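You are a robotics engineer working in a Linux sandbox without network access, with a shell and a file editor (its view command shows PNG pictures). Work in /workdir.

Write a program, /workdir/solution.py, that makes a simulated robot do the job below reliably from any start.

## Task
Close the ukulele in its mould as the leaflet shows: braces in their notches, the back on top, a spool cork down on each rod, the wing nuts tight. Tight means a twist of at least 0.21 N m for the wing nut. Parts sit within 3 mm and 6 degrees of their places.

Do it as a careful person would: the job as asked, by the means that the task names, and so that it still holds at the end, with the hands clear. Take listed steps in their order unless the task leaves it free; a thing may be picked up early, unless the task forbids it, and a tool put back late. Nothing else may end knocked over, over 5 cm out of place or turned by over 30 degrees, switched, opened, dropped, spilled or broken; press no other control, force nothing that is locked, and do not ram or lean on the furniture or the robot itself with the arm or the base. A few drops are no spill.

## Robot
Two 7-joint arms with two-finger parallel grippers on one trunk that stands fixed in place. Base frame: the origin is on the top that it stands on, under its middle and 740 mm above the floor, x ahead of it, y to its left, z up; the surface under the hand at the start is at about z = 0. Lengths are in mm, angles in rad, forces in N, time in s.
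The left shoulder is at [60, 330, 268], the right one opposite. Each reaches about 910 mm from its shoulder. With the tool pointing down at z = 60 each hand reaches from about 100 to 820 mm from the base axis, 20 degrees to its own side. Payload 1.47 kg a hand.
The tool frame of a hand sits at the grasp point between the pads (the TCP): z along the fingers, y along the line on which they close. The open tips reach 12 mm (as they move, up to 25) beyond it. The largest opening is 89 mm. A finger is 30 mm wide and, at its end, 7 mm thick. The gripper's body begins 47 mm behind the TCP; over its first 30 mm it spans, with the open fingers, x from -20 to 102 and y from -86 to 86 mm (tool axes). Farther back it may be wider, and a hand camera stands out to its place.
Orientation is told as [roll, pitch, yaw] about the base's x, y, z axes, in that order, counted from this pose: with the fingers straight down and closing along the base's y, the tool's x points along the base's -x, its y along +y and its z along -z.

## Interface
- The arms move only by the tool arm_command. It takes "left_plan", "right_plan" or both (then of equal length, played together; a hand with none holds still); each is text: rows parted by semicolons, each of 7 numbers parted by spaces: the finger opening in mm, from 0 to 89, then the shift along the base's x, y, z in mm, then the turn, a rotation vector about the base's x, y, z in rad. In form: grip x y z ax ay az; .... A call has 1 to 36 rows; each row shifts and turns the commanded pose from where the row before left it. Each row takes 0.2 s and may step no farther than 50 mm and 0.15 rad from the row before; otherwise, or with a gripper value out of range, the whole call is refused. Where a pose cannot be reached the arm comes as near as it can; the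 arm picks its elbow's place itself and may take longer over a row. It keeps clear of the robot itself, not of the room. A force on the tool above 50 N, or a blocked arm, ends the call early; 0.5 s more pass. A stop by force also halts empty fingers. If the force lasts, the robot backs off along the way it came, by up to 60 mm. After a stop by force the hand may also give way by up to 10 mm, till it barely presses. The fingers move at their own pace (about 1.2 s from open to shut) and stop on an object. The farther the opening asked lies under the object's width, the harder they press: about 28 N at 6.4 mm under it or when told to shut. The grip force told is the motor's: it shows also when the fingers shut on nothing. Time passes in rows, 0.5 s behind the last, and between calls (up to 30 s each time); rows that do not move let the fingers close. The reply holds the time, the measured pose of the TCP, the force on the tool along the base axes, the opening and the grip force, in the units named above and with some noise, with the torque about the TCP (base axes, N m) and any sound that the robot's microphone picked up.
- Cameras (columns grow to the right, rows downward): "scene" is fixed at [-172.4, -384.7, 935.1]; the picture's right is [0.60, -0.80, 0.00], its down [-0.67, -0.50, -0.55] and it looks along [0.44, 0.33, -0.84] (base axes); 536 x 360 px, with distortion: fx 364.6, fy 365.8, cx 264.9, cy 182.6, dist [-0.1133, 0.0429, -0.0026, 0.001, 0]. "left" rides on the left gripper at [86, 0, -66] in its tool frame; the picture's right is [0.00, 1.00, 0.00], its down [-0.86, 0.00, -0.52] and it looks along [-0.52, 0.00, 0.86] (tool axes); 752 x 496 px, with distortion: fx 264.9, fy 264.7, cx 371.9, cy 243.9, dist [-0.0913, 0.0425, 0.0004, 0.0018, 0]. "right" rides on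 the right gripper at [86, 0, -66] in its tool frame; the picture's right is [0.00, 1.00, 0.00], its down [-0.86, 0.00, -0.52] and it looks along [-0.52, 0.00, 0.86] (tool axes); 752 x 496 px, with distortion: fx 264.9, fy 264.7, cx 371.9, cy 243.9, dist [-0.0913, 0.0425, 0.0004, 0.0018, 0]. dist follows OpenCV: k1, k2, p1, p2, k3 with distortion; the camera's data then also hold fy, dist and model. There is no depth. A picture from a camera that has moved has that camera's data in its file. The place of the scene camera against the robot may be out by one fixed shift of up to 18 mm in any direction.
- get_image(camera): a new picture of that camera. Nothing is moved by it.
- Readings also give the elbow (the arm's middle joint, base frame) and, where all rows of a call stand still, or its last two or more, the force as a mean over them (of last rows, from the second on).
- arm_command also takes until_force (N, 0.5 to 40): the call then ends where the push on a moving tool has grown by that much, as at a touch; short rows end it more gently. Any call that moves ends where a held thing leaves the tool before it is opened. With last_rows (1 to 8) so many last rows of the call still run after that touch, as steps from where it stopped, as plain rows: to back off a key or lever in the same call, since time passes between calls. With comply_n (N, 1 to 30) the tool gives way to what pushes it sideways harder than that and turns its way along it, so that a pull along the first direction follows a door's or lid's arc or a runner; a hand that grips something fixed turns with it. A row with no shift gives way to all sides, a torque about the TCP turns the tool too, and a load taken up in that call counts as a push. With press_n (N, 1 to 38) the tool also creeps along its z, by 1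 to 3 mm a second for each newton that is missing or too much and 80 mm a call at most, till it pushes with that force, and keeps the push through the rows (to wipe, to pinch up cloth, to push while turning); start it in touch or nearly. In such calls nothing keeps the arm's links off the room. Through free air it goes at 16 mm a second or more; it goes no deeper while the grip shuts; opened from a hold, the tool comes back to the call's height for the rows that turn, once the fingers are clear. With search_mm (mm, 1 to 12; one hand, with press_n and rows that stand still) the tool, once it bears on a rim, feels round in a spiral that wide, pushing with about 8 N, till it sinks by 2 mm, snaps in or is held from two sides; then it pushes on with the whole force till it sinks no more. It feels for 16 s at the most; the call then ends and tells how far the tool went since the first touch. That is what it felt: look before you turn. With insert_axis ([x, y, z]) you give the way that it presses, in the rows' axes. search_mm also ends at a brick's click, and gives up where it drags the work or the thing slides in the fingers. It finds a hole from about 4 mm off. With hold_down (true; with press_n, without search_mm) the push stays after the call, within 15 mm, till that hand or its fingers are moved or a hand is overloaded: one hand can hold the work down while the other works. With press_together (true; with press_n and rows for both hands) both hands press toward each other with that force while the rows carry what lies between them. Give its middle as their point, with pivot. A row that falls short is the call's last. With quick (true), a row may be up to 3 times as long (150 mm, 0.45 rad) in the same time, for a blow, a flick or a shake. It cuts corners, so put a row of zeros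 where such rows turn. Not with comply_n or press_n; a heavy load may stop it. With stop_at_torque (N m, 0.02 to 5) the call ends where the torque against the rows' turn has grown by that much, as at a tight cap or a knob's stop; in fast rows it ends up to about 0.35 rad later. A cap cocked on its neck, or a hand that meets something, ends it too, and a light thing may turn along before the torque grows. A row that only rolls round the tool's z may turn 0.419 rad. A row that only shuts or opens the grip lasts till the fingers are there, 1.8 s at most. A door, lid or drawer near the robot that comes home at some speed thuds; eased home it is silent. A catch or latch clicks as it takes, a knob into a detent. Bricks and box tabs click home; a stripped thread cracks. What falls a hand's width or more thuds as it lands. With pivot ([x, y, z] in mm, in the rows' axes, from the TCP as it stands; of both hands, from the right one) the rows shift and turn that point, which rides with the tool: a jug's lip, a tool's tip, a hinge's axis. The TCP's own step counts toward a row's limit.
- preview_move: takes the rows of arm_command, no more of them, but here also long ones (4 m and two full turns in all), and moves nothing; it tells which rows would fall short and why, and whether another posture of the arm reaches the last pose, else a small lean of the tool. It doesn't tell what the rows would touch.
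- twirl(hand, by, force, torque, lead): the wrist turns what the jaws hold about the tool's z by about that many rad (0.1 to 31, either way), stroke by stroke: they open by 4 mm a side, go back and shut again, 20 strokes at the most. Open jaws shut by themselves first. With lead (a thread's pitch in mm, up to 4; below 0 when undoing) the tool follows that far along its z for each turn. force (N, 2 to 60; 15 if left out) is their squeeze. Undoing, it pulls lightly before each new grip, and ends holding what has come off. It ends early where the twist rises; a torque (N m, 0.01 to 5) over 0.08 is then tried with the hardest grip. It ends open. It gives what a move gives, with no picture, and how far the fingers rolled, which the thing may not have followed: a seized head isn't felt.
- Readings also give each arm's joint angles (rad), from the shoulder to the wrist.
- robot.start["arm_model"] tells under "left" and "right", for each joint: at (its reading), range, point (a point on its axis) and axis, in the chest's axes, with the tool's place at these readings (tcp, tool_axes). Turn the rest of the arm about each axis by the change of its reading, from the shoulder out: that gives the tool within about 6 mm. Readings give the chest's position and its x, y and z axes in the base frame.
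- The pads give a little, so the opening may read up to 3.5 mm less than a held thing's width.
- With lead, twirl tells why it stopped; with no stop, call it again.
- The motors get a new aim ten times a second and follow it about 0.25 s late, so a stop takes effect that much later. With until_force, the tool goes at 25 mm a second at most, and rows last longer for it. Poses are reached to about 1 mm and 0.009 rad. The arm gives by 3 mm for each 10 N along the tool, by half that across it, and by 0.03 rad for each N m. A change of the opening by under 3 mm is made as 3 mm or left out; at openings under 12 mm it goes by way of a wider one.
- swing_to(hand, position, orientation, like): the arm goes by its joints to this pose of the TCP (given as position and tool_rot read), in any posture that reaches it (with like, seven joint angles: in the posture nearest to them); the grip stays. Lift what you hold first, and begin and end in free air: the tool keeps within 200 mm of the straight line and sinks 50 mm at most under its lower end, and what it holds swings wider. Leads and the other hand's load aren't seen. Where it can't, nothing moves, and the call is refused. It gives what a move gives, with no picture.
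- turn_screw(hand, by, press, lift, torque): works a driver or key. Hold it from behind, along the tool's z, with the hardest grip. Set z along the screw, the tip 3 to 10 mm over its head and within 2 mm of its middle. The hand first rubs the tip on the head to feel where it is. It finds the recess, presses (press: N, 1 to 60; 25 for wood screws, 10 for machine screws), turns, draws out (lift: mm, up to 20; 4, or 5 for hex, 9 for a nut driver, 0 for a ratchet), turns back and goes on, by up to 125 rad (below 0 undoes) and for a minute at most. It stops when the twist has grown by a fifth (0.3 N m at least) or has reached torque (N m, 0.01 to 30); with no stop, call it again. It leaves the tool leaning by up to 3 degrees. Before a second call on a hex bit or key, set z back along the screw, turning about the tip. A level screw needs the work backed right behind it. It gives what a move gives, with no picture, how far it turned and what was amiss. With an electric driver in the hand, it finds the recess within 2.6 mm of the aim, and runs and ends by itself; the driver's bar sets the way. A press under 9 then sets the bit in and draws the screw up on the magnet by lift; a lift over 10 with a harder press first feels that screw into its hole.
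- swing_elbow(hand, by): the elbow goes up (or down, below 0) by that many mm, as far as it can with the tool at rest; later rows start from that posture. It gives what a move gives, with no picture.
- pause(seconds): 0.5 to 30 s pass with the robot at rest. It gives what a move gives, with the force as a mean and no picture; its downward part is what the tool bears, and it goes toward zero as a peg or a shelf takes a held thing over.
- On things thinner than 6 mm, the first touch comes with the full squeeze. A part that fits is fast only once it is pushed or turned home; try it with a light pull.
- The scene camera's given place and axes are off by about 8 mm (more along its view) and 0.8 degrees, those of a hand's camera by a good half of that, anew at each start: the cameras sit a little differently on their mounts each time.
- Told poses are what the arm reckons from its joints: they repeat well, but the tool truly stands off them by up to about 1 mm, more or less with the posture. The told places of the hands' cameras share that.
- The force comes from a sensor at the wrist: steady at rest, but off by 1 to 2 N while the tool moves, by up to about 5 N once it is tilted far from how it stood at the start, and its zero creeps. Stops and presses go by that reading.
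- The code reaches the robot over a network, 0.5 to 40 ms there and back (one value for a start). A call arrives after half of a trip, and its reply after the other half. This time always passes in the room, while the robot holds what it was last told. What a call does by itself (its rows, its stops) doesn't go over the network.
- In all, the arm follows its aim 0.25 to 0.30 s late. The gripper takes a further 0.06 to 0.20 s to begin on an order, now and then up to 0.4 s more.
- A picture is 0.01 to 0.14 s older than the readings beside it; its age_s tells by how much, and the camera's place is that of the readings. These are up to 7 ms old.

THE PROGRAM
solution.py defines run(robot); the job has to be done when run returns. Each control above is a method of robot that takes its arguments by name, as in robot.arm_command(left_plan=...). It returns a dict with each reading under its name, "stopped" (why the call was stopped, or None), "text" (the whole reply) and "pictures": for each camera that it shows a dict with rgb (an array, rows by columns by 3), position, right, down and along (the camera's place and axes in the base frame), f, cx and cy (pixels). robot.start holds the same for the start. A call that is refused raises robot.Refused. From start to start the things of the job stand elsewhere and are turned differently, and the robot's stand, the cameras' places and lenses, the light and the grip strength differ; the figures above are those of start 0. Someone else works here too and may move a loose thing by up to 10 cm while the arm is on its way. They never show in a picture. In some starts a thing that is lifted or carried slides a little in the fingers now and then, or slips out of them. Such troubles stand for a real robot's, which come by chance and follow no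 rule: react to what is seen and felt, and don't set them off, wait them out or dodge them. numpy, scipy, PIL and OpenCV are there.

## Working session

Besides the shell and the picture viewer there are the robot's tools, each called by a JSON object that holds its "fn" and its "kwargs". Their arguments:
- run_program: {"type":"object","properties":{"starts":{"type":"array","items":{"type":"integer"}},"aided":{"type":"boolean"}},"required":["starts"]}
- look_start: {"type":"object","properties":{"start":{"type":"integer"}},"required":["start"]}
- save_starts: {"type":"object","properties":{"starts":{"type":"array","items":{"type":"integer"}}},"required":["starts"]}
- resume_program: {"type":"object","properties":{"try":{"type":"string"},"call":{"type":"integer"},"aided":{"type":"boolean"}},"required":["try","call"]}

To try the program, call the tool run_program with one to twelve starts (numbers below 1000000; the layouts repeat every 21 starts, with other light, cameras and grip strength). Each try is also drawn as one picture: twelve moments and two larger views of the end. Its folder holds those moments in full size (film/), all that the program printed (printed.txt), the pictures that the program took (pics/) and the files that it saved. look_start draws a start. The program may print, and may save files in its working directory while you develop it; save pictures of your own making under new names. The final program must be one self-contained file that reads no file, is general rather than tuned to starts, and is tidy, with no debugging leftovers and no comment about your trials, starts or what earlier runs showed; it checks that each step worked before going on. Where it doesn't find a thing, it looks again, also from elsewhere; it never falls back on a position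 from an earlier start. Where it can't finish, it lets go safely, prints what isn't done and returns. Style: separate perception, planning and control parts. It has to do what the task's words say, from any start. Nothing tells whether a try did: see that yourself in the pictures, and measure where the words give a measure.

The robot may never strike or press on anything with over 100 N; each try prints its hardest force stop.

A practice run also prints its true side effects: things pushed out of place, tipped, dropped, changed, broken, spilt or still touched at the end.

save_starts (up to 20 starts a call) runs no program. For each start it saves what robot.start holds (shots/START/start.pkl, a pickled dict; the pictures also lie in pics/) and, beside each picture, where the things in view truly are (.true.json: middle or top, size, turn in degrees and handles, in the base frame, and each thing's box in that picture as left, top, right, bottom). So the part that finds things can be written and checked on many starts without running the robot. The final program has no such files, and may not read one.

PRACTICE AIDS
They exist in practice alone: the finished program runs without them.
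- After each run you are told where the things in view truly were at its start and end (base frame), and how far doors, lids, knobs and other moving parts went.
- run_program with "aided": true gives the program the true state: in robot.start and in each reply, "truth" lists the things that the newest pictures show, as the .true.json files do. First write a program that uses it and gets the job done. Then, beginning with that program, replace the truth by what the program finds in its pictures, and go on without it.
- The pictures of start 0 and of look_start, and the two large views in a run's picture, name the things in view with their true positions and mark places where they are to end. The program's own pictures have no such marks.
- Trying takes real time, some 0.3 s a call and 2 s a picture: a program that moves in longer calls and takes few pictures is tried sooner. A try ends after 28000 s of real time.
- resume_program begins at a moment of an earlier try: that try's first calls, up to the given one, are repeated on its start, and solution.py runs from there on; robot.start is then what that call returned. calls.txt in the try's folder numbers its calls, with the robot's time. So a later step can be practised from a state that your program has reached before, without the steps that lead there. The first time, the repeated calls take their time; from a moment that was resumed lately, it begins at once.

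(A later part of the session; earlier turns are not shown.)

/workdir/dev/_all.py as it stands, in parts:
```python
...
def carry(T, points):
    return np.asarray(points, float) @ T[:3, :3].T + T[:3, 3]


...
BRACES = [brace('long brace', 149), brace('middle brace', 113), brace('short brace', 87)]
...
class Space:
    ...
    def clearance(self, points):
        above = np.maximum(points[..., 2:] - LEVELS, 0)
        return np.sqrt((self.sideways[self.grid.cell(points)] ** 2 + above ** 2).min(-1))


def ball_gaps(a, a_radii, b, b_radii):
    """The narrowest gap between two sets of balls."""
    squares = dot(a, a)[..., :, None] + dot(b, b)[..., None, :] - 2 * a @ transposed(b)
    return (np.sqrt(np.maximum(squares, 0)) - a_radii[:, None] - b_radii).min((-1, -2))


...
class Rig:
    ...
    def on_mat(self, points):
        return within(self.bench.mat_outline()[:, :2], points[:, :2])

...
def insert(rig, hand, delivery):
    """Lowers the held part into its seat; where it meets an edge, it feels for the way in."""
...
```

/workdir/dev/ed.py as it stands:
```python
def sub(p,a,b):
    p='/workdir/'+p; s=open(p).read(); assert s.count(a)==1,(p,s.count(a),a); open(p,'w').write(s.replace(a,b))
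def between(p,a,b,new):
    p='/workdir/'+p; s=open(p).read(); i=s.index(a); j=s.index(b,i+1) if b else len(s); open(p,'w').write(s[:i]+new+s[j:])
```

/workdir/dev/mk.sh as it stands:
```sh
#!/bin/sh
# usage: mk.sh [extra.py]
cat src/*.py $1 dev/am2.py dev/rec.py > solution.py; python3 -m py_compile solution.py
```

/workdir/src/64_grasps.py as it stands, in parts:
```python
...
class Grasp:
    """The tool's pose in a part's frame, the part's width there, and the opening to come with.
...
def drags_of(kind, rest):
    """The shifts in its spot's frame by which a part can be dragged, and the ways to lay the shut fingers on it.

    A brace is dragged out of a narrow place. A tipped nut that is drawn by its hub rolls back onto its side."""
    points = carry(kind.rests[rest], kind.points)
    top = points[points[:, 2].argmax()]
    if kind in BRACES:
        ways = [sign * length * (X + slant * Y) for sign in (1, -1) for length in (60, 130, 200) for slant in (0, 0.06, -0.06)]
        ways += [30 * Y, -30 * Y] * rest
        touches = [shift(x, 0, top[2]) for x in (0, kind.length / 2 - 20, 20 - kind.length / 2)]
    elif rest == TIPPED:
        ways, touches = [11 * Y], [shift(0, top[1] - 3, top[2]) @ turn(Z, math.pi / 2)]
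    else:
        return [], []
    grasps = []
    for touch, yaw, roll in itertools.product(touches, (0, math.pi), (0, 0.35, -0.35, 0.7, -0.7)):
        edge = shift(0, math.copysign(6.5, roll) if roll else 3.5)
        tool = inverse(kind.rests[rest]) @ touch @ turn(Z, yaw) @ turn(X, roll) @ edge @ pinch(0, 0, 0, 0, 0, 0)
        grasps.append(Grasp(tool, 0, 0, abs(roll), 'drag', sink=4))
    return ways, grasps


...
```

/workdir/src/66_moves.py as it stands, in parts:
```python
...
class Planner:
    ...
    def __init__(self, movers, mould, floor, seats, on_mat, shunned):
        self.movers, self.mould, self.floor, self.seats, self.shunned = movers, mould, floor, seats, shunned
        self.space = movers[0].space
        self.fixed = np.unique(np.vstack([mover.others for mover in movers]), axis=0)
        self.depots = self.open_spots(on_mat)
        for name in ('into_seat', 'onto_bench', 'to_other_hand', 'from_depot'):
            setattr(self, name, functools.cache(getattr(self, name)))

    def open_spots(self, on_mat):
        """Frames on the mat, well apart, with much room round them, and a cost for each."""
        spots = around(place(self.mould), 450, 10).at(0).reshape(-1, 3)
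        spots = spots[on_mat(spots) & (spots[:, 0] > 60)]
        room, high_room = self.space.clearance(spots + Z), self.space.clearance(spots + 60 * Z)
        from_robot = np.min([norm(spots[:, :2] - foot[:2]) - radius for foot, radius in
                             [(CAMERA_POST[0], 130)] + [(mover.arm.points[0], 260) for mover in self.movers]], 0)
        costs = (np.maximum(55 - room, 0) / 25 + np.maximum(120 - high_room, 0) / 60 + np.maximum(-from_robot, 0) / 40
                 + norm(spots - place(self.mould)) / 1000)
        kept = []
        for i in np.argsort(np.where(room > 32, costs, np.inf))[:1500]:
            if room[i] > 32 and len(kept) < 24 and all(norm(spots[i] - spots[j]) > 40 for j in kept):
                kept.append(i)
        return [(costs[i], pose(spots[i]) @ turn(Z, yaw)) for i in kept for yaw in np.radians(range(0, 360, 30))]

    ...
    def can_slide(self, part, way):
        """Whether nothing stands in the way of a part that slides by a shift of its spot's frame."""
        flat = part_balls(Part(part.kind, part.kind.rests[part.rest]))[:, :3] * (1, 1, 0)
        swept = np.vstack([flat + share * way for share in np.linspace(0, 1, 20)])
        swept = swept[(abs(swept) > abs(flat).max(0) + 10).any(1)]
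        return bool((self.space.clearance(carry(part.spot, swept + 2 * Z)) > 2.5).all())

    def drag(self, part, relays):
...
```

```bash
cd /workdir && export OMP_NUM_THREADS=1 OPENBLAS_NUM_THREADS=1; python3 - <<'E'
import sys; sys.path.insert(0,'dev')
from ed import *
sub('src/66_moves.py',"""        self.space = movers[0].space
""","""        self.space, self.on_mat = movers[0].space, on_mat
""")
sub('src/66_moves.py',"self.depots = self.open_spots(on_mat)","self.depots = self.open_spots()")
sub('src/66_moves.py',"def open_spots(self, on_mat):","def open_spots(self):")
sub('src/66_moves.py',"spots = spots[on_mat(spots) &","spots = spots[self.on_mat(spots) &")
sub('src/66_moves.py',"""        swept = swept[(abs(swept) > abs(flat).max(0) + 10).any(1)]
        return bool((self.space.clearance(carry(part.spot, swept + 2 * Z)) > 2.5).all())
""","""        swept = carry(part.spot, swept[(abs(swept) > abs(flat).max(0) + 10).any(1)] + 2 * Z)
        from_robot = ball_gaps(swept, np.zeros(len(swept)), self.fixed[:, :3], self.fixed[:, 3]) if len(swept) else np.inf
        return bool(from_robot > 10 and (self.on_mat(swept) & (self.space.clearance(swept) > 2.5)).all())
""")
sub('src/64_grasps.py',"grasps.append(Grasp(tool, 0, 0, abs(roll), 'drag', sink=4))","grasps.append(Grasp(tool, 0, 0, abs(roll) + 4 * (kind in BRACES), 'drag', sink=4))")
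E
sh dev/mk.sh dev/x4.py; (timeout 550 python3 dev/p1.py 8 22 38 > v/pa.txt 2>&1 &  timeout 550 python3 dev/p1.py 8 39 40 > v/pb.txt 2>&1; wait); cat v/pa.txt v/pb.txt; grep -n "def within" -A8 src/*.py; cat src/50_find.py
```

```text
22 long brace [240.  25.] r0 R cost 13.1 (2.0,2.0) pitch -1 op 0 hov 90/90 q5 -1.0/-1.0 -> DRAG [241. 225.] t 2
22 moves 23 relays 4 swings 82 time 32
38 moves 22 relays 3 swings 73 time 28
39 long brace [237.  61.] r0 R cost 13.3 (2.9,2.9) pitch -0 op 0 hov 90/90 q5 -0.8/-0.8 -> DRAG [237. 261.] t 2
39 moves 21 relays 2 swings 75 time 26
40 middle brace [169. 108.] r1 R cost 21.2 (1.1,1.1) pitch -0 op 0 hov 90/90 q5 0.1/0.1 -> DRAG [163.  48.] t 22
40 middle brace [163.  48.] r1 L cost 13.0 (2.5,2.5) pitch 0 op 22 hov 90/0 q5 0.1/1.3 -> PASS middle brace [380.   0.] r0 R cost 8.0 (2.7,1.9) pitch 0 op 30 hov 56/90 q5 1.1/0.0 -> RELAY [ 258. -121.] t 13
40 moves 22 relays 2 swings 79 time 58
src/40_picture.py:112:def within(hull, pixels):
src/40_picture.py-113-    """Whether pixels lie in a convex polygon."""
src/40_picture.py-114-    sides, offsets = np.roll(hull, -1, 0) - hull, pixels[:, None] - hull
src/40_picture.py-115-    return (sides[:, 0] * offsets[..., 1] - sides[:, 1] * offsets[..., 0] >= 0).all(1)
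src/40_picture.py-116-
src/40_picture.py-117-
src/40_picture.py-118-def edge_points(shape, picture, T, spacing=2.5):
src/40_picture.py-119-    """Points on the edges that a shape shows, at pose T in the camera's frame.
src/40_picture.py-120-
# ======================================================================================
# Perception: the mould and the parts
# ======================================================================================

BOARD_COLOUR = ((0.55, 1.5), (-0.3, 0.15), (-2, 1))


def learn_mat_colour(camera, pictures):
    """The mat is the bluest colour that fills much of the pictures."""
    log = np.log(np.concatenate([cv2.blur(p.rgb, (4, 4))[::4, ::4][p.clear[::4, ::4] > 0] for p in pictures]) + 12.0)
    blue = log[:, 2] - log[:, 0]
    counts, bins = np.histogram(blue, np.arange(-0.5, 1, 0.01))
    counts = gaussian_filter1d(counts / len(blue), 2)
    peaks = np.flatnonzero((counts > 0.005) & (counts >= np.maximum(np.roll(counts, 1), np.roll(counts, -1))))
    camera.mat_colour = np.median(log[abs(blue - bins[peaks[-1]]) < 0.04], 0)
    for picture in pictures:
        picture.develop()


def peaks_of(score, least, apart, most):
    """The cells of the highest local maxima."""
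    tops = np.argwhere((score > least) & (score >= cv2.dilate(score, np.ones((apart, apart), np.uint8))))
    kept = []
    for cell in tops[np.argsort(-score[tuple(tops.T)])][:200]:
        if len(kept) < most and all(abs(cell - other).max() > apart / 2 for other in kept):
            kept.append(cell)
    return [tuple(cell) for cell in kept]


def outline_matches(likeness, seen, grid, outline, yaws, rim, least, most):
    """Places where an outline, filled, covers the colour while a rim around it doesn't.

    Gives (score, spot) pairs; a perfect match scores 1."""
    reach = int((norm(outline).max() + rim) / grid.step) + 2
    margin = 2 * int(rim / grid.step) + 1
    best, best_yaw = np.zeros(grid.shape, np.float32), np.zeros(grid.shape)
    for yaw in yaws:
        inside = np.zeros((2 * reach + 1,) * 2, np.uint8)
        corners_at = carry(turn(Z, yaw), outline)[:, 1::-1] / grid.step + reach
        cv2.fillPoly(inside, [np.rint(corners_at * 16).astype(np.int32)], 1, shift=4)
        around = cv2.dilate(inside, cv2.getStructuringElement(cv2.MORPH_ELLIPSE, (margin, margin))) - inside
        kernel = (inside / inside.sum() - around / around.sum()).astype(np.float32)
        score = cv2.filter2D(likeness + np.float32(0.3) * ~seen, -1, kernel, borderType=cv2.BORDER_REPLICATE)
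        best_yaw[score > best], best = yaw, np.maximum(best, score)
    return [(best[cell], shift(*grid.xy[cell]) @ turn(Z, best_yaw[cell]))
            for cell in peaks_of(best, least, 2 * int(12 / grid.step) + 1, most)]


def around(xy, radius, step):
    return Grid(np.array(xy[:2]) - radius, np.array(xy[:2]) + radius, step)


def find_mould(pictures):
    """The mould's pose, roughly, or None."""
    outline = np.array([(-112, -155, 0), (-112, 155, 0), (112, 155, 0), (112, -155, 0)], float)
    best, least = None, 0.5
    for picture in pictures:
        grid = around(place(picture.pose), 600, 5)
        likeness, seen = picture.likeness(BOARD_COLOUR, grid.at(BOARD_TOP))
        for _, spot in outline_matches(likeness, seen, grid, outline, np.radians(range(0, 180, 5)), 25, 0.35, 2):
            for guess in (spot, spot @ turn(Z, math.pi)):
                T = guess @ twist(fit(MOULD, [picture], lambda v, p: inverse(p.pose) @ guess @ twist(v),
                                      (15, 15, 8, 0.01, 0.01, 0.1), (14, 10, 6, 4, 2, 2)))
                belief = agreement(Shape([], WARM, MOULD.lines), picture, T)
                if belief > least:
                    best, least = shift(*place(T)[:2]) @ turn(Z, heading(T)), belief
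    return best


def calibrate(camera, pictures, mould):
    """Fits a camera's place on its hand and the mould's pose, as that hand reckons it.

    The fingers tell best where the camera sits, and the mould from several sides which way it looks."""
    tips = shift(z=finger_reach(pictures[0].opening))

    def mount(v):
        return tips @ twist(v) @ inverse(tips) @ camera.mount

    def fit_to_mould(spread, reaches):
        v = fit(MOULD, pictures, lambda v, p: inverse(p.tool @ mount(v[4:])) @ mould @ shift(*v[:3]) @ turn(Z, v[3]),
                spread, reaches)
        return mount(v[4:]), mould @ shift(*v[:3]) @ turn(Z, v[3])

    camera.mount, mould = fit_to_mould((6, 6, 0.01, 0.03, 3, 3, 5, 0.007, 0.007, 0.007), (14, 10, 6, 4, 3, 2))
    camera.mount = mount(fit(fingers(pictures[0].opening), [picture.with_fingers() for picture in pictures],
                             lambda v, p: inverse(mount(v)), (2, 2, 2, 1e-4, 1e-4, 1e-4), (6, 4, 3, 2, 2)))
    camera.mount, mould = fit_to_mould((2, 2, 2, 0.005, 0.003, 0.003, 0.003, 0.005, 0.005, 0.005), (4, 3, 2, 2))
    for picture in pictures:
        picture.develop()
    return mould


class Floor:
    """The mat and the flat tops over it, each an outline with its height, from the lowest up."""

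    def __init__(self, tops=()):
        self.tops = [(outline[:, :2].astype(np.float32), height) for outline, height in tops]

    def height(self, points):
        height = np.zeros(len(points))
        for outline, top in self.tops:
            height[[cv2.pointPolygonTest(outline, xy, False) > 0 for xy in points[:, :2].tolist()]] = top
        return height

    def spot(self, kind, near):
        """The frame under a part that has settled about there; a brace may lean from one top to another."""
        level = shift(*place(near)[:2]) @ turn(Z, heading(near))
        if kind not in BRACES:
            return level @ shift(z=self.height(place(level)[None])[0])
        run = np.linspace(0.5, kind.length / 2, 40)
        behind, ahead = (self.height(carry(level, side * run[:, None] * X)) for side in (-1, 1))
        slopes = (ahead - behind[:, None]) / (run + run[:, None])
        middles = behind[:, None] + slopes * run[:, None]
        return level @ shift(z=middles.max()) @ turn(Y, -math.atan(slopes.flat[middles.argmax()]))


def refine(part, pictures, floor, reaches=(8, 5, 3, 2, 2)):
    """Moves a lying part to where the pictures show it."""
    kind, rest = part.kind, part.kind.rests[part.rest]
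    spread = (8, 8, 0.5, 0.04, 0.015, 0.2) if kind in BRACES else (8, 8, 0.4, 0.01, 0.01, 0.3)
    for stage in (reaches[:-2], reaches[-2:]):
        spot = floor.spot(kind, part.spot)
        values = fit(kind.shape, pictures, lambda v, p: inverse(p.pose) @ spot @ twist(v) @ rest, spread, stage)
        part.pose = spot @ twist(values) @ rest
    part.belief = np.mean([agreement(kind.shape, picture, part.pose) for picture in pictures]) - kind.doubts[part.rest]
    return part


def seen_from_above(pictures, colour, points):
    """How well the pictures fit a colour at some points, and whether any shows them; steep views count most."""
    total = weights = 0.0
    for picture in pictures:
        likeness, seen = picture.likeness(colour, points)
        weight = seen * unit(place(picture.pose) - points)[..., 2] ** 12
        total, weights = total + weight * likeness, weights + weight
    return (total / np.maximum(weights, 1e-9)).astype(np.float32), weights > 0


def best_views(pictures, points, count):
    """The nearest and steepest pictures that show the points, taken from different places."""
    def merit(picture):
        sight = place(picture.pose) - points.mean(0)
        return picture.shows(picture.project(points)).mean() ** 3 * unit(sight)[2] ** 3 / norm(sight)

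    views = []
    for picture in sorted((picture for picture in pictures if merit(picture) > 0), key=merit, reverse=True):
        if all(norm(place(picture.pose) - place(view.pose)) > 40 for view in views):
            views.append(picture)
    return views[:count]


def brace_at(spot, pictures, height):
    """The kind of brace whose length fits a pale bar best, its spot, and a score."""
    run, matches = np.arange(-170.0, 171.0), []
    lines = [spot @ turn(Z, yaw) @ shift(0, side) for yaw in np.radians((-3, -1.5, 0, 1.5, 3)) for side in (-1.5, 0, 1.5)]
    (pale, shown), (left, _), (right, _) = (
        seen_from_above(pictures, BRACES[0].colour, np.array([carry(line, run[:, None] * X + (0, side, height))
                                                              for line in lines])) for side in (0, 9, -9))
    profiles = np.where(shown, np.clip(3 * (pale - np.minimum(left, right)) - 1, -1, 1), -0.3)
    for (line, profile), kind in itertools.product(zip(lines, profiles), BRACES):
        scores = np.convolve(profile, np.ones(int(kind.length)), 'same') * (abs(run) < kind.length / 2)
        matches.append((kind, line @ shift(run[scores.argmax()]), scores.max()))
    return max(matches, key=lambda match: match[2])


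def guesses_in(pictures, kind, grid, level, allowed):
    """For each likely place of such a part on a top of that level, its score and the ways it may lie there."""
    def matches(height, outline, yaws, rim, least):
        likeness, seen = seen_from_above(pictures, kind.colour, grid.at(level + height))
        return [(min(1, score / least / 2), spot) for score, spot in
                outline_matches(likeness, seen, grid, outline, np.radians(yaws), rim, least, 30) if allowed(place(spot))]

    if kind in BRACES:
        bar = convex_outline(corners((-40, 40), (-2.5, 2.5), (0,)))
        bars = [brace_at(spot, pictures, level + 12) for _, spot in matches(12, bar, range(0, 180, 4), 9, 0.25)]
        return [(score / like.length, [Part(like, spot @ rest, i) for i, rest in enumerate(like.rests)])
                for like, spot, score in sorted(bars, key=lambda bar: -bar[2]) if score > 0.5 * like.length]
    if kind is BRACE_REST:
        found, yaws = matches(4, convex_outline(kind.points), range(0, 180, 2), 14, 0.3)[:2], [0]
    elif kind is BACK:
        found, yaws = matches(2, body_line(4, 0), range(0, 360, 6), 16, 0.35)[:2], [0, 180]
    elif kind is SPOOL:
        found, yaws = matches(14, circle(17), [0], 12, 0.4)[:10], range(0, 180, 30)
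    else:
        found, yaws = matches(7, circle(14), [0], 12, 0.13)[:10], range(0, 360, 30)
    return [(score, [Part(kind, spot @ turn(Z, math.radians(yaw)) @ rest, i) for i, rest in enumerate(kind.rests)
                     for yaw in (yaws[:1] if kind is SPOOL and not i else yaws)]) for score, spot in found]


def overlaps(a, b):
    """Whether two findings stand for the same part."""
    if a.kind in BRACES and b.kind in BRACES:
        along, across = abs(carry(inverse(a.spot), place(b.spot))[:2])
        return along < a.kind.length / 2 + 30 and across < 8 and abs(a.spot[:3, 0] @ b.spot[:3, 0]) > 0.97
    return a.kind is b.kind and norm(place(a.pose) - place(b.pose)) < a.kind.length / 2


def find_parts(kind, pictures, grid, floor, level):
    """The parts of a kind (of any length, for braces) within a grid and on tops of about that level, surest first."""
    def allowed(point):
        return abs(floor.height(point[None])[0] - level) < 5

    found = []
    for score, guesses in guesses_in(pictures, kind, grid, level, allowed):
        if any(overlaps(part, guesses[0]) for part in found):
            continue
        views = best_views(pictures, guesses[0].points + level * Z, 4)
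        if not views:
            continue
        guesses = sorted((refine(guess, views[:3], floor, (6, 4, 2)) for guess in guesses), key=lambda g: -g.belief)
        views = sorted(views, key=lambda view: -agreement(guesses[0].kind.shape, view, guesses[0].pose))[:3]
        part = max((refine(guess, views, floor, (4, 3, 2, 2)) for guess in guesses[:4]), key=lambda g: g.belief)
        part.belief *= score
        if part.belief > 0.5 and not any(overlaps(other, part) for other in found):
            found.append(part)
    return sorted(found, key=lambda part: -part.belief)
```

```bash
cd /workdir && cp -r src bak/src_ctx10a && sh dev/mk.sh dev/x4.py
```

```text
(no output)
```

{"fn": "run_program", "kwargs": {"starts": [56,60,61,64,74,75,76,78,79,80], "aided": true}}

```text
start 56: the program did not end by itself; ended at 1310 s after 814 calls; force stops 0; side effects: none; picture: runs/019_start56/film.png
truly, at the start (base frame, mm): middle brace middle [85.0, 635.0, 7.0], turned 133.0 degrees; short brace middle [231.0, 684.0, 4.0], turned -153.0 degrees; long brace middle [170.0, 538.0, 10.0], turned 75.0 degrees; ukulele back middle [378.0, 758.0, 13.0], turned 180.0 degrees; clamp spool middle [103.0, 443.0, 9.0], turned -121.0 degrees; clamp spool middle [450.0, 208.0, 9.0], turned -112.0 degrees; clamp spool middle [316.0, 241.0, 9.0], turned -156.0 degrees; clamp spool middle [590.0, 199.0, 9.0], turned -158.0 degrees; wing nut middle [288.0, 318.0, 7.0], turned 45.0 degrees; wing nut middle [245.0, 224.0, 7.0], turned -30.0 degrees; wing nut middle [409.0, 286.0, 7.0], turned 21.0 degrees; wing nut middle [484.0, 490.0, 7.0], turned -101.0 degrees; wing nut middle [138.0, 384.0, 7.0], turned 125.0 degrees; rectifier valve middle [418.0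, 111.0, 57.0], turned -90.0 degrees; power valve middle [333.0, 111.0, 49.0], turned -90.0 degrees; small valve middle [418.0, 57.0, 43.0], turned -90.0 degrees
truly, at the end (base frame, mm): ukulele back middle [360.0, 490.0, 83.0], turned -90.0 degrees; clamp spool middle [358.0, 360.0, 82.0], turned 140.0 degrees; clamp spool middle [430.0, 568.0, 82.0], turned -104.0 degrees; clamp spool middle [286.0, 568.0, 82.0], turned -137.0 degrees; clamp spool middle [448.0, 435.0, 82.0], turned -16.0 degrees; clamp spool middle [267.0, 435.0, 82.0], turned -74.0 degrees; wing nut middle [399.0, 240.0, 6.0], turned -47.0 degrees; wing nut middle [448.0, 435.0, 99.0], turned -84.0 degrees; wing nut middle [286.0, 568.0, 99.0], turned 98.0 degrees; wing nut middle [358.0, 359.0, 102.0], turned 47.0 degrees; wing nut middle [138.0, 384.0, 7.0], turned 125.0 degrees; power valve middle [333.0, 111.0, 49.0], turned -90.0 degrees; rectifier valve middle [418.0, 111.0, 57.0], turned -90.0 degrees; power valve middle [248.0, 111.0, 49.0], turned -90.0 degrees; brace rest middle [198.0, 497.0, 4.0], turned -90.0 degrees; valve block middle [333.0, 85.0, 10.0], turned -90.0 degrees
[452] Trying again: the wing nut has slipped out
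[715] Trying again: the fingers missed the hub of the wing nut
[784] Trying again: the fingers missed the hub of the wing nut
[924] Trying again: the wing nut has slipped out
[1036] Trying again: the left hand fell short: None
[1039] Trying again: the left hand fell short: None
[1048] Trying again: the left hand fell short: None
[1056] Trying again: the left hand fell short: None
[1064] Trying again: the left hand fell short: None
[1302] Trying again: the wing nut has slipped out

start 60: the program ran to its end; ended at 3080 s after 1848 calls; force stops 0; side effects: none; picture: runs/019_start60/film.png
truly, at the start (base frame, mm): short brace middle [173.0, -84.0, 10.0], turned -89.0 degrees; long brace middle [237.0, 60.0, 7.0], turned -4.0 degrees; ukulele back middle [369.0, 335.0, 13.0], turned 172.0 degrees; clamp spool middle [213.0, -217.0, 9.0], turned -48.0 degrees; clamp spool middle [352.0, -188.0, 9.0], turned 48.0 degrees; clamp spool middle [109.0, -193.0, 9.0], turned -40.0 degrees; clamp spool middle [517.0, -241.0, 9.0], turned -71.0 degrees; wing nut middle [480.0, -83.0, 7.0], turned 102.0 degrees; wing nut middle [106.0, 83.0, 7.0], turned 26.0 degrees; wing nut middle [565.0, -310.0, 7.0], turned -126.0 degrees; wing nut middle [267.0, -151.0, 7.0], turned -76.0 degrees; wing nut middle [485.0, -157.0, 7.0], turned -140.0 degrees; ukulele leaflet middle [617.0, 40.0, 133.0], turned -90.0 degrees; rectifier valve middle [418.0, -339.0, 57.0], turned -90.0 degrees; power valve middle [333.0, -339.0, 49.0], turned -90.0 degrees; power valve middle [248.0, -339.0, 49.0], turned -90.0 degrees
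truly, at the end (base frame, mm): ukulele back middle [359.0, 39.0, 83.0], turned -90.0 degrees; clamp spool middle [431.0, 119.0, 82.0], turned -148.0 degrees; clamp spool middle [286.0, 119.0, 82.0], turned -72.0 degrees; clamp spool middle [448.0, -15.0, 82.0], turned 156.0 degrees; clamp spool middle [267.0, -15.0, 82.0], turned -163.0 degrees; clamp spool middle [358.0, -90.0, 82.0], turned 47.0 degrees; wing nut middle [479.0, -82.0, 16.0], turned -176.0 degrees; wing nut middle [448.0, -15.0, 99.0], turned 7.0 degrees; wing nut middle [268.0, -15.0, 101.0], turned 123.0 degrees; wing nut middle [358.0, -90.0, 99.0], turned -81.0 degrees; wing nut middle [286.0, 118.0, 99.0], turned -155.0 degrees; ukulele leaflet middle [617.0, 40.0, 133.0], turned -90.0 degrees; rectifier valve middle [418.0, -339.0, 57.0], turned -90.0 degrees; power valve middle [333.0, -339.0, 49.0], turned -90.0 degrees; small valve middle [418.0, -393.0, 43.0], turned -90.0 degrees; valve block middle [333.0, -365.0, 10.0], turned -90.0 degrees
[394] Trying again: the back does not go into its place
[895] Trying again: the fingers missed the hub of the wing nut
[1338] Trying again: the fingers missed the wing nut
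[1425] Trying again: no wing nut that can be taken is to be seen
[1486] Trying again: no wing nut that can be taken is to be seen
[1547] Trying again: no wing nut that can be taken is to be seen
[1609] Trying again: no wing nut that can be taken is to be seen
[1664] Trying again: no wing nut that can be taken is to be seen
[1723] Trying again: no wing nut that can be taken is to be seen
[1794] Trying again: no wing nut that can be taken is to be seen
[1848] Trying again: no wing nut that can be taken is to be seen
[1905] Trying again: no wing nut that can be taken is to be seen
[1966] Trying again: no wing nut that can be taken is to be seen
[2026] Trying again: no wing nut that can be taken is to be seen
[2079] Trying again: no wing nut that can be taken is to be seen
[2149] Trying again: no wing nut that can be taken is to be seen
[2213] Trying again: no wing nut that can be taken is to be seen
[2280] Trying again: no wing nut that can be taken is to be seen
[2341] Trying again: no wing nut that can be taken is to be seen
[2404] Trying again: no wing nut that can be taken is to be seen
[2464] Trying again: no wing nut that can be taken is to be seen
[2517] Trying again: no wing nut that can be taken is to be seen
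[2576] Trying again: no wing nut that can be taken is to be seen
[2658] Trying again: no wing nut that can be taken is to be seen
[2714] Trying again: no wing nut that can be taken is to be seen
[2771] Trying again: no wing nut that can be taken is to be seen
[2831] Trying again: no wing nut that can be taken is to be seen
[2895] Trying again: no wing nut that can be taken is to be seen
[2947] Trying again: no wing nut that can be taken is to be seen
[3007] Trying again: no wing nut that can be taken is to be seen
[3076] Trying again: no wing nut that can be taken is to be seen
[3080] Giving up: no wing nut gets into its place
[3080] Not in place: wing nut
real s 4293 cpu 237

start 61: the program ran to its end; ended at 1460 s after 880 calls; force stops 0; side effects: none; picture: runs/019_start61/film.png
truly, at the start (base frame, mm): middle brace middle [170.0, 110.0, 4.0], turned -3.0 degrees; short brace middle [467.0, 397.0, 7.0], turned -11.0 degrees; long brace middle [114.0, 122.0, 7.0], turned 169.0 degrees; ukulele back middle [324.0, 426.0, 13.0], turned 84.0 degrees; clamp spool middle [327.0, -52.0, 9.0], turned -162.0 degrees; clamp spool middle [103.0, -181.0, 9.0], turned 84.0 degrees; clamp spool middle [398.0, -68.0, 9.0], turned 112.0 degrees; clamp spool middle [97.0, -55.0, 9.0], turned 133.0 degrees; clamp spool middle [595.0, -117.0, 9.0], turned 89.0 degrees; wing nut middle [154.0, -108.0, 7.0], turned -99.0 degrees; wing nut middle [437.0, -143.0, 7.0], turned 118.0 degrees; wing nut middle [469.0, -82.0, 7.0], turned 113.0 degrees; wing nut middle [347.0, -114.0, 7.0], turned 77.0 degrees; wing nut middle [529.0, -145.0, 7.0], turned -142.0 degrees; ukulele leaflet middle [615.0, 147.0, 133.0], turned -90.0 degrees; rectifier valve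 middle [418.0, -239.0, 57.0], turned -90.0 degrees
truly, at the end (base frame, mm): ukulele back middle [358.0, 141.0, 83.0], turned -90.0 degrees; clamp spool middle [430.0, 218.0, 82.0], turned 136.0 degrees; clamp spool middle [286.0, 218.0, 82.0], turned 156.0 degrees; clamp spool middle [268.0, 84.0, 82.0], turned 28.0 degrees; clamp spool middle [358.0, 9.0, 82.0], turned -163.0 degrees; clamp spool middle [448.0, 85.0, 82.0], turned 139.0 degrees; wing nut middle [286.0, 218.0, 99.0], turned 64.0 degrees; wing nut middle [268.0, 85.0, 99.0], turned -27.0 degrees; wing nut middle [448.0, 85.0, 102.0], turned -93.0 degrees; wing nut middle [358.0, 10.0, 99.0], turned 37.0 degrees; wing nut middle [430.0, 218.0, 99.0], turned 69.0 degrees; rectifier valve middle [418.0, -239.0, 57.0], turned -90.0 degrees; small valve middle [418.0, -293.0, 43.0], turned -90.0 degrees; small valve middle [333.0, -293.0, 43.0], turned -90.0 degrees; power valve middle [333.0, -239.0, 49.0], turned -90.0 degrees; amplifier leaflet middle [617.0, -510.0, 133.0], turned -90.0 degrees
[257] Trying again: the fingers missed the middle brace
[1202] Trying again: the fingers missed the hub of the wing nut
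[1460] The ukulele is closed and clamped.
real s 2235 cpu 249

start 64: the program ran to its end; ended at 2166 s after 1138 calls; force stops 1, the hardest at 50 N; side effects: none; picture: runs/019_start64/film.png
truly, at the start (base frame, mm): middle brace middle [110.0, 109.0, 7.0], turned 23.0 degrees; short brace middle [163.0, 69.0, 7.0], turned 1.0 degrees; long brace middle [240.0, 24.0, 9.0], turned 179.0 degrees; ukulele back middle [405.0, 278.0, 13.0], turned 171.0 degrees; clamp spool middle [49.0, -186.0, 9.0], turned 135.0 degrees; clamp spool middle [206.0, -261.0, 9.0], turned -95.0 degrees; clamp spool middle [541.0, -328.0, 9.0], turned -19.0 degrees; clamp spool middle [127.0, -244.0, 9.0], turned -2.0 degrees; clamp spool middle [365.0, -160.0, 9.0], turned 11.0 degrees; wing nut middle [298.0, -254.0, 7.0], turned -57.0 degrees; wing nut middle [443.0, -133.0, 7.0], turned 117.0 degrees; wing nut middle [403.0, -229.0, 7.0], turned -162.0 degrees; wing nut middle [285.0, -138.0, 7.0], turned 132.0 degrees; wing nut middle [458.0, -208.0, 7.0], turned -123.0 degrees; rectifier valve middle [418.0, -339.0, 57.0], turned -90.0 degrees; power valve middle [333.0, -339.0, 49.0], turned -90.0 degrees
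truly, at the end (base frame, mm): middle brace middle [357.0, 115.0, 63.0], turned -90.0 degrees; short brace middle [358.0, 62.0, 63.0], turned -90.0 degrees; long brace middle [237.0, 26.0, 4.0], turned 1.0 degrees; ukulele back middle [405.0, 278.0, 13.0], turned 171.0 degrees; clamp spool middle [49.0, -186.0, 9.0], turned 135.0 degrees; clamp spool middle [206.0, -261.0, 9.0], turned -95.0 degrees; clamp spool middle [541.0, -328.0, 9.0], turned -19.0 degrees; clamp spool middle [127.0, -244.0, 9.0], turned -2.0 degrees; clamp spool middle [365.0, -160.0, 9.0], turned 11.0 degrees; wing nut middle [298.0, -254.0, 7.0], turned -57.0 degrees; wing nut middle [443.0, -133.0, 7.0], turned 117.0 degrees; wing nut middle [403.0, -229.0, 7.0], turned -162.0 degrees; wing nut middle [285.0, -138.0, 7.0], turned 132.0 degrees; wing nut middle [458.0, -208.0, 7.0], turned -123.0 degrees; rectifier valve middle [418.0, -339.0, 57.0], turned -90.0 degrees; small valve middle [418.0, -393.0, 43.0], turned -90.0 degrees
[298] Trying again: no long brace that can be taken is to be seen
[365] Trying again: no long brace that can be taken is to be seen
[432] Trying again: no long brace that can be taken is to be seen
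[503] Trying again: no long brace that can be taken is to be seen
[564] Trying again: no long brace that can be taken is to be seen
[629] Trying again: no long brace that can be taken is to be seen
[704] Trying again: no long brace that can be taken is to be seen
[764] Trying again: no long brace that can be taken is to be seen
[826] Trying again: no long brace that can be taken is to be seen
[892] Trying again: no long brace that can be taken is to be seen
[960] Trying again: no long brace that can be taken is to be seen
[1020] Trying again: no long brace that can be taken is to be seen
[1095] Trying again: no long brace that can be taken is to be seen
[1169] Trying again: no long brace that can be taken is to be seen
[1235] Trying again: no long brace that can be taken is to be seen
[1299] Trying again: no long brace that can be taken is to be seen
[1366] Trying again: no long brace that can be taken is to be seen
[1433] Trying again: no long brace that can be taken is to be seen
[1490] Trying again: no long brace that can be taken is to be seen
[1555] Trying again: no long brace that can be taken is to be seen
[1644] Trying again: no long brace that can be taken is to be seen
[1703] Trying again: no long brace that can be taken is to be seen
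[1766] Trying again: no long brace that can be taken is to be seen
[1831] Trying again: no long brace that can be taken is to be seen
[1897] Trying again: no long brace that can be taken is to be seen
[1955] Trying again: no long brace that can be taken is to be seen
[2020] Trying again: no long brace that can be taken is to be seen
[2094] Trying again: no long brace that can be taken is to be seen
[2155] Trying again: no long brace that can be taken is to be seen
[2166] Giving up: no long brace gets into its place
[2166] Not in place: long brace, back, spool, spool, spool, spool, spool, wing nut, wing nut, wing nut, wing nut, wing nut
real s 2974 cpu 320

start 74: the program ran to its end; ended at 1516 s after 956 calls; force stops 0; side effects: none; picture: runs/019_start74/film.png
truly, at the start (base frame, mm): middle brace middle [175.0, 153.0, 11.0], turned 88.0 degrees; short brace middle [92.0, 164.0, 7.0], turned -6.0 degrees; long brace middle [170.0, 11.0, 11.0], turned 0.0 degrees; ukulele back middle [365.0, 287.0, 13.0], turned 170.0 degrees; clamp spool middle [229.0, -220.0, 9.0], turned 8.0 degrees; clamp spool middle [92.0, -39.0, 9.0], turned -10.0 degrees; clamp spool middle [546.0, -225.0, 9.0], turned 9.0 degrees; clamp spool middle [293.0, -166.0, 9.0], turned 67.0 degrees; wing nut middle [570.0, -297.0, 7.0], turned 130.0 degrees; wing nut middle [442.0, -212.0, 7.0], turned 59.0 degrees; wing nut middle [399.0, -210.0, 7.0], turned -89.0 degrees; wing nut middle [189.0, -162.0, 7.0], turned -171.0 degrees; wing nut middle [354.0, -172.0, 7.0], turned 161.0 degrees; power valve middle [333.0, -339.0, 49.0], turned -90.0 degrees; rectifier valve middle [418.0, -339.0, 57.0], turned -90.0 degrees; power valve middle [248.0, -339.0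, 49.0], turned -90.0 degrees
truly, at the end (base frame, mm): ukulele back middle [358.0, 38.0, 83.0], turned -91.0 degrees; clamp spool middle [448.0, -16.0, 82.0], turned 174.0 degrees; clamp spool middle [286.0, 119.0, 82.0], turned -93.0 degrees; clamp spool middle [431.0, 118.0, 82.0], turned -6.0 degrees; clamp spool middle [268.0, -15.0, 82.0], turned -170.0 degrees; wing nut middle [430.0, 118.0, 99.0], turned 33.0 degrees; wing nut middle [286.0, 118.0, 100.0], turned 173.0 degrees; wing nut middle [268.0, -15.0, 99.0], turned -69.0 degrees; wing nut middle [448.0, -15.0, 99.0], turned -87.0 degrees
[1096] Trying again: the fingers missed the hub of the wing nut
[1168] Trying again: the fingers missed the hub of the wing nut
[1237] Trying again: the fingers missed the wing nut
[1343] Trying again: no way for the right arm
[1515] The ukulele is closed and clamped.
real s 2187 cpu 116

start 75: the program ran to its end; ended at 1734 s after 1121 calls; force stops 0; side effects: none; picture: runs/019_start75/film.png
truly, at the start (base frame, mm): middle brace middle [105.0, 534.0, 7.0], turned -179.0 degrees; short brace middle [263.0, 508.0, 7.0], turned -96.0 degrees; long brace middle [139.0, 190.0, 7.0], turned 17.0 degrees; ukulele back middle [364.0, 620.0, 13.0], turned -179.0 degrees; clamp spool middle [368.0, 135.0, 9.0], turned -25.0 degrees; clamp spool middle [429.0, 45.0, 9.0], turned 112.0 degrees; clamp spool middle [293.0, 122.0, 9.0], turned 58.0 degrees; clamp spool middle [603.0, 24.0, 9.0], turned 121.0 degrees; clamp spool middle [362.0, 53.0, 9.0], turned -150.0 degrees; wing nut middle [224.0, 38.0, 7.0], turned 87.0 degrees; wing nut middle [70.0, 110.0, 7.0], turned -37.0 degrees; wing nut middle [233.0, 356.0, 7.0], turned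 77.0 degrees; wing nut middle [476.0, 134.0, 7.0], turned -58.0 degrees; fretboard oil bottle middle [94.0, 795.0, 44.0], turned -105.0 degrees; rectifier valve middle [418.0, -39.0, 57.0], turned -90.0 degrees; wax pot middle [94.0, 867.0, 27.0], turned -95.0 degrees
truly, at the end (base frame, mm): ukulele back middle [357.0, 341.0, 83.0], turned -90.0 degrees; clamp spool middle [448.0, 285.0, 82.0], turned 88.0 degrees; clamp spool middle [431.0, 418.0, 82.0], turned -65.0 degrees; clamp spool middle [357.0, 209.0, 82.0], turned 73.0 degrees; clamp spool middle [286.0, 418.0, 82.0], turned -58.0 degrees; clamp spool middle [267.0, 285.0, 82.0], turned 179.0 degrees; wing nut middle [448.0, 285.0, 99.0], turned 35.0 degrees; wing nut middle [117.0, 61.0, 6.0], turned 90.0 degrees; wing nut middle [286.0, 418.0, 99.0], turned -116.0 degrees; wing nut middle [430.0, 418.0, 99.0], turned 96.0 degrees; power valve middle [248.0, -39.0, 49.0], turned -90.0 degrees; small valve middle [248.0, -93.0, 43.0], turned -90.0 degrees; power valve middle [333.0, -39.0, 49.0], turned -90.0 degrees; valve block middle [333.0, -65.0, 10.0], turned -90.0 degrees; small valve middle [333.0, -93.0, 43.0], turned -90.0 degrees; pointer knob middle [226.0, -189.0, 8.0], turned -65.0 degrees
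[526] Trying again: the fingers missed the hub of the wing nut
[621] Trying again: the fingers missed the wing nut
[684] Trying again: the fingers missed the wing nut
[879] Trying again: the fingers missed the wing nut
[1162] Trying again: something is in the way at the wing nut
[1454] Trying again: no way for the left arm
[1733] Giving up: no wing nut gets into its place
[1733] Not in place: wing nut
real s 2505 cpu 195

start 76: the program ran to its end; ended at 1417 s after 904 calls; force stops 0; side effects: none; picture: runs/019_start76/film.png
truly, at the start (base frame, mm): middle brace middle [98.0, 210.0, 7.0], turned 90.0 degrees; short brace middle [104.0, 113.0, 7.0], turned 155.0 degrees; long brace middle [184.0, -19.0, 10.0], turned -159.0 degrees; ukulele back middle [362.0, 304.0, 13.0], turned -179.0 degrees; clamp spool middle [451.0, -159.0, 9.0], turned -168.0 degrees; clamp spool middle [115.0, -79.0, 9.0], turned -113.0 degrees; clamp spool middle [174.0, -250.0, 9.0], turned -114.0 degrees; clamp spool middle [265.0, -218.0, 9.0], turned -137.0 degrees; clamp spool middle [349.0, -198.0, 9.0], turned 137.0 degrees; wing nut middle [427.0, -222.0, 7.0], turned -134.0 degrees; wing nut middle [100.0, 13.0, 7.0], turned -3.0 degrees; wing nut middle [569.0, -216.0, 7.0], turned 2.0 degrees; wing nut middle [517.0, -234.0, 7.0], turned 29.0 degrees; wing nut middle [404.0, -274.0, 7.0], turned -90.0 degrees; rectifier valve middle [418.0, -339.0, 57.0], turned -90.0 degrees; power valve middle [333.0, -339.0, 49.0], turned -90.0 degrees
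truly, at the end (base frame, mm): ukulele back middle [357.0, 38.0, 83.0], turned -90.0 degrees; clamp spool middle [268.0, -15.0, 82.0], turned 175.0 degrees; clamp spool middle [285.0, 119.0, 82.0], turned -80.0 degrees; clamp spool middle [449.0, -15.0, 82.0], turned 164.0 degrees; clamp spool middle [430.0, 118.0, 82.0], turned 106.0 degrees; clamp spool middle [358.0, -91.0, 82.0], turned 91.0 degrees; wing nut middle [286.0, 118.0, 99.0], turned 28.0 degrees; wing nut middle [358.0, -90.0, 102.0], turned 8.0 degrees; wing nut middle [448.0, -15.0, 102.0], turned 95.0 degrees; wing nut middle [268.0, -15.0, 99.0], turned -171.0 degrees; wing nut middle [430.0, 118.0, 102.0], turned 86.0 degrees; power valve middle [333.0, -339.0, 49.0], turned -90.0 degrees; rectifier valve middle [418.0, -339.0, 57.0], turned -90.0 degrees; power valve middle [248.0, -339.0, 49.0], turned -90.0 degrees; small valve middle [333.0, -393.0, 43.0], turned -90.0 degrees; small valve middle [248.0, -393.0, 43.0], turned -90.0 degrees
[758] Trying again: the fingers missed the wing nut
[779] Trying again: the fingers missed the wing nut
[800] Trying again: the fingers missed the wing nut
[1059] Trying again: the wing nut has slipped out
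[1221] Trying again: the fingers missed the wing nut
[1281] Trying again: the fingers missed the wing nut
[1417] The ukulele is closed and clamped.
real s 2061 cpu 142

start 78: the program ran to its end; ended at 1677 s after 1029 calls; force stops 0; side effects: none; picture: runs/019_start78/film.png
truly, at the start (base frame, mm): middle brace middle [88.0, -140.0, 7.0], turned -172.0 degrees; short brace middle [51.0, 200.0, 7.0], turned 63.0 degrees; long brace middle [164.0, -162.0, 11.0], turned -166.0 degrees; ukulele back middle [328.0, 258.0, 13.0], turned -180.0 degrees; clamp spool middle [177.0, -303.0, 9.0], turned -16.0 degrees; clamp spool middle [338.0, -234.0, 9.0], turned 119.0 degrees; clamp spool middle [5.0, -219.0, 9.0], turned 120.0 degrees; clamp spool middle [272.0, -252.0, 9.0], turned -14.0 degrees; clamp spool middle [456.0, -276.0, 9.0], turned -25.0 degrees; wing nut middle [94.0, -50.0, 7.0], turned 175.0 degrees; wing nut middle [218.0, -181.0, 7.0], turned 52.0 degrees; wing nut middle [523.0, -345.0, 7.0], turned 144.0 degrees; wing nut middle [621.0, -253.0, 7.0], turned 156.0 degrees; wing nut middle [244.0, -314.0, 7.0], turned 85.0 degrees; ukulele leaflet middle [567.0, -10.0, 133.0], turned -90.0 degrees; rectifier valve middle [368.0, -389.0, 57.0], turned -90.0 degrees
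truly, at the end (base frame, mm): ukulele back middle [308.0, -10.0, 83.0], turned -90.0 degrees; clamp spool middle [398.0, -65.0, 82.0], turned 95.0 degrees; clamp spool middle [235.0, 69.0, 82.0], turned 4.0 degrees; clamp spool middle [308.0, -141.0, 82.0], turned -7.0 degrees; clamp spool middle [380.0, 68.0, 82.0], turned -70.0 degrees; clamp spool middle [217.0, -65.0, 82.0], turned 74.0 degrees; wing nut middle [218.0, -65.0, 99.0], turned 156.0 degrees; wing nut middle [380.0, 68.0, 99.0], turned 7.0 degrees; wing nut middle [236.0, 68.0, 101.0], turned -5.0 degrees; wing nut middle [418.0, 280.0, 6.0], turned -30.0 degrees; wing nut middle [360.0, 302.0, 9.0], turned 151.0 degrees; care kit middle [233.0, 525.0, 15.0], turned -90.0 degrees; ukulele leaflet middle [568.0, -7.0, 133.0], turned -90.0 degrees; rectifier valve middle [368.0, -389.0, 57.0], turned -90.0 degrees; small valve middle [368.0, -443.0, 43.0], turned -90.0 degrees; power valve middle [283.0, -389.0, 49.0], turned -90.0 degrees
[626] Trying again: the wing nut has slipped out
[859] Trying again: the wing nut has slipped out
[929] Trying again: the wing nut has slipped out
[1154] Trying again: the fingers missed the wing nut
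[1190] Trying again: the fingers missed the wing nut
[1676] Giving up: no wing nut gets into its place
[1676] Not in place: wing nut, wing nut
real s 2470 cpu 197

start 79: the program ran to its end; ended at 1700 s after 1066 calls; force stops 0; side effects: none; picture: runs/019_start79/film.png
truly, at the start (base frame, mm): middle brace middle [278.0, -49.0, 7.0], turned 99.0 degrees; short brace middle [175.0, 326.0, 9.0], turned -145.0 degrees; long brace middle [124.0, 60.0, 7.0], turned -173.0 degrees; ukulele back middle [363.0, 393.0, 13.0], turned -178.0 degrees; clamp spool middle [19.0, -146.0, 9.0], turned -163.0 degrees; clamp spool middle [404.0, -77.0, 9.0], turned -13.0 degrees; clamp spool middle [393.0, -149.0, 9.0], turned -158.0 degrees; clamp spool middle [487.0, -151.0, 9.0], turned -172.0 degrees; clamp spool middle [526.0, -224.0, 9.0], turned 142.0 degrees; wing nut middle [111.0, 181.0, 7.0], turned 142.0 degrees; wing nut middle [102.0, -50.0, 7.0], turned -10.0 degrees; wing nut middle [496.0, 52.0, 7.0], turned 82.0 degrees; wing nut middle [208.0, -96.0, 7.0], turned 133.0 degrees; wing nut middle [627.0, -151.0, 7.0], turned -17.0 degrees; rectifier valve middle [418.0, -239.0, 57.0], turned -90.0 degrees; power valve middle [333.0, -239.0, 49.0], turned -90.0 degrees
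truly, at the end (base frame, mm): ukulele back middle [357.0, 140.0, 83.0], turned -90.0 degrees; clamp spool middle [430.0, 217.0, 82.0], turned 113.0 degrees; clamp spool middle [449.0, 85.0, 82.0], turned 30.0 degrees; clamp spool middle [285.0, 219.0, 82.0], turned 113.0 degrees; clamp spool middle [268.0, 85.0, 82.0], turned 144.0 degrees; clamp spool middle [357.0, 9.0, 82.0], turned -114.0 degrees; wing nut middle [358.0, 10.0, 99.0], turned -83.0 degrees; wing nut middle [448.0, 85.0, 99.0], turned 133.0 degrees; wing nut middle [286.0, 218.0, 99.0], turned 50.0 degrees; wing nut middle [268.0, 85.0, 100.0], turned -48.0 degrees; wing nut middle [430.0, 218.0, 99.0], turned -114.0 degrees; rectifier valve middle [418.0, -239.0, 57.0], turned -90.0 degrees; small valve middle [418.0, -293.0, 43.0], turned -90.0 degrees; small valve middle [333.0, -293.0, 43.0], turned -90.0 degrees; power valve middle [333.0, -239.0, 49.0], turned -90.0 degrees; amplifier leaflet middle [617.0, -510.0, 133.0], turned -90.0 degrees
[356] Trying again: the spool does not go into its place
[627] Trying again: the fingers missed the hub of the wing nut
[831] Trying again: the fingers missed the wing nut
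[856] Trying again: the fingers missed the wing nut
[896] Trying again: the fingers missed the wing nut
[1120] Trying again: the fingers missed the wing nut
[1140] Trying again: the fingers missed the wing nut
[1390] Trying again: the fingers missed the hub of the wing nut
[1501] Trying again: the fingers missed the wing nut
[1522] Trying again: the wing nut has slipped out
[1700] The ukulele is closed and clamped.
real s 2477 cpu 146

start 80: the program ran to its end; ended at 1531 s after 1076 calls; force stops 0; side effects: none; picture: runs/019_start80/film.png
truly, at the start (base frame, mm): middle brace middle [159.0, 585.0, 7.0], turned -5.0 degrees; short brace middle [142.0, 759.0, 7.0], turned -170.0 degrees; long brace middle [32.0, 432.0, 7.0], turned -68.0 degrees; ukulele back middle [370.0, 783.0, 13.0], turned 174.0 degrees; clamp spool middle [99.0, 531.0, 9.0], turned -55.0 degrees; clamp spool middle [320.0, 279.0, 9.0], turned -29.0 degrees; clamp spool middle [667.0, 270.0, 9.0], turned -19.0 degrees; clamp spool middle [480.0, 252.0, 9.0], turned 69.0 degrees; clamp spool middle [575.0, 224.0, 9.0], turned -149.0 degrees; wing nut middle [118.0, 170.0, 7.0], turned 128.0 degrees; wing nut middle [266.0, 348.0, 7.0], turned 48.0 degrees; wing nut middle [215.0, 238.0, 7.0], turned -135.0 degrees; wing nut middle [504.0, 151.0, 7.0], turned 66.0 degrees; wing nut middle [412.0, 313.0, 7.0], turned -107.0 degrees; amplifier leaflet middle [617.0, -110.0, 133.0], turned -90.0 degrees; small valve middle [418.0, 107.0, 43.0], turned -90.0 degrees
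truly, at the end (base frame, mm): middle brace middle [396.0, 544.0, 27.0], turned -90.0 degrees; short brace middle [358.0, 506.0, 24.0], turned 89.0 degrees; long brace middle [68.0, 785.0, 7.0], turned -30.0 degrees; ukulele back middle [370.0, 783.0, 13.0], turned 174.0 degrees; clamp spool middle [99.0, 531.0, 9.0], turned -55.0 degrees; clamp spool middle [320.0, 279.0, 9.0], turned -29.0 degrees; clamp spool middle [667.0, 270.0, 9.0], turned -19.0 degrees; clamp spool middle [480.0, 252.0, 9.0], turned 69.0 degrees; clamp spool middle [575.0, 224.0, 9.0], turned -149.0 degrees; wing nut middle [118.0, 170.0, 7.0], turned 128.0 degrees; wing nut middle [266.0, 348.0, 7.0], turned 48.0 degrees; wing nut middle [215.0, 238.0, 7.0], turned -135.0 degrees; wing nut middle [504.0, 151.0, 7.0], turned 66.0 degrees; wing nut middle [412.0, 313.0, 7.0], turned -107.0 degrees; fretboard oil bottle middle [94.0, 995.0, 44.0], turned -105.0 degrees; brace rest middle [198.0, 548.0, 4.0], turned -90.0 degrees
[213] Trying again: the middle brace does not go into its place
[222] Trying again: the middle brace has slipped out
[279] Trying again: the middle brace does not go into its place
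[330] Trying again: the middle brace does not go into its place
[380] Trying again: the middle brace does not go into its place
[432] Trying again: the middle brace does not go into its place
[482] Trying again: the middle brace does not go into its place
[488] Trying again: the middle brace has slipped out
[566] Trying again: the long brace does not go into its place
[613] Trying again: the long brace does not go into its place
[660] Trying again: the long brace does not go into its place
[707] Trying again: the long brace does not go into its place
[753] Trying again: the long brace does not go into its place
[773] Trying again: the long brace has slipped out
[825] Trying again: the long brace does not go into its place
[868] Trying again: the long brace does not go into its place
[915] Trying again: the long brace does not go into its place
[962] Trying again: the long brace does not go into its place
[1009] Trying again: the long brace does not go into its place
[1055] Trying again: the long brace does not go into its place
[1064] Trying again: the long brace has slipped out
[1121] Trying again: the long brace does not go into its place
[1175] Trying again: the long brace does not go into its place
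[1223] Trying again: the long brace does not go into its place
[1273] Trying again: the long brace does not go into its place
[1321] Trying again: the long brace does not go into its place
[1370] Trying again: the long brace does not go into its place
[1420] Trying again: the long brace does not go into its place
[1468] Trying again: the long brace does not go into its place
[1517] Trying again: the long brace does not go into its place
[1531] Giving up: no long brace gets into its place
[1531] Not in place: long brace, middle brace, back, spool, spool, spool, spool, spool, wing nut, wing nut, wing nut, wing nut, wing nut
real s 2075 cpu 131
```

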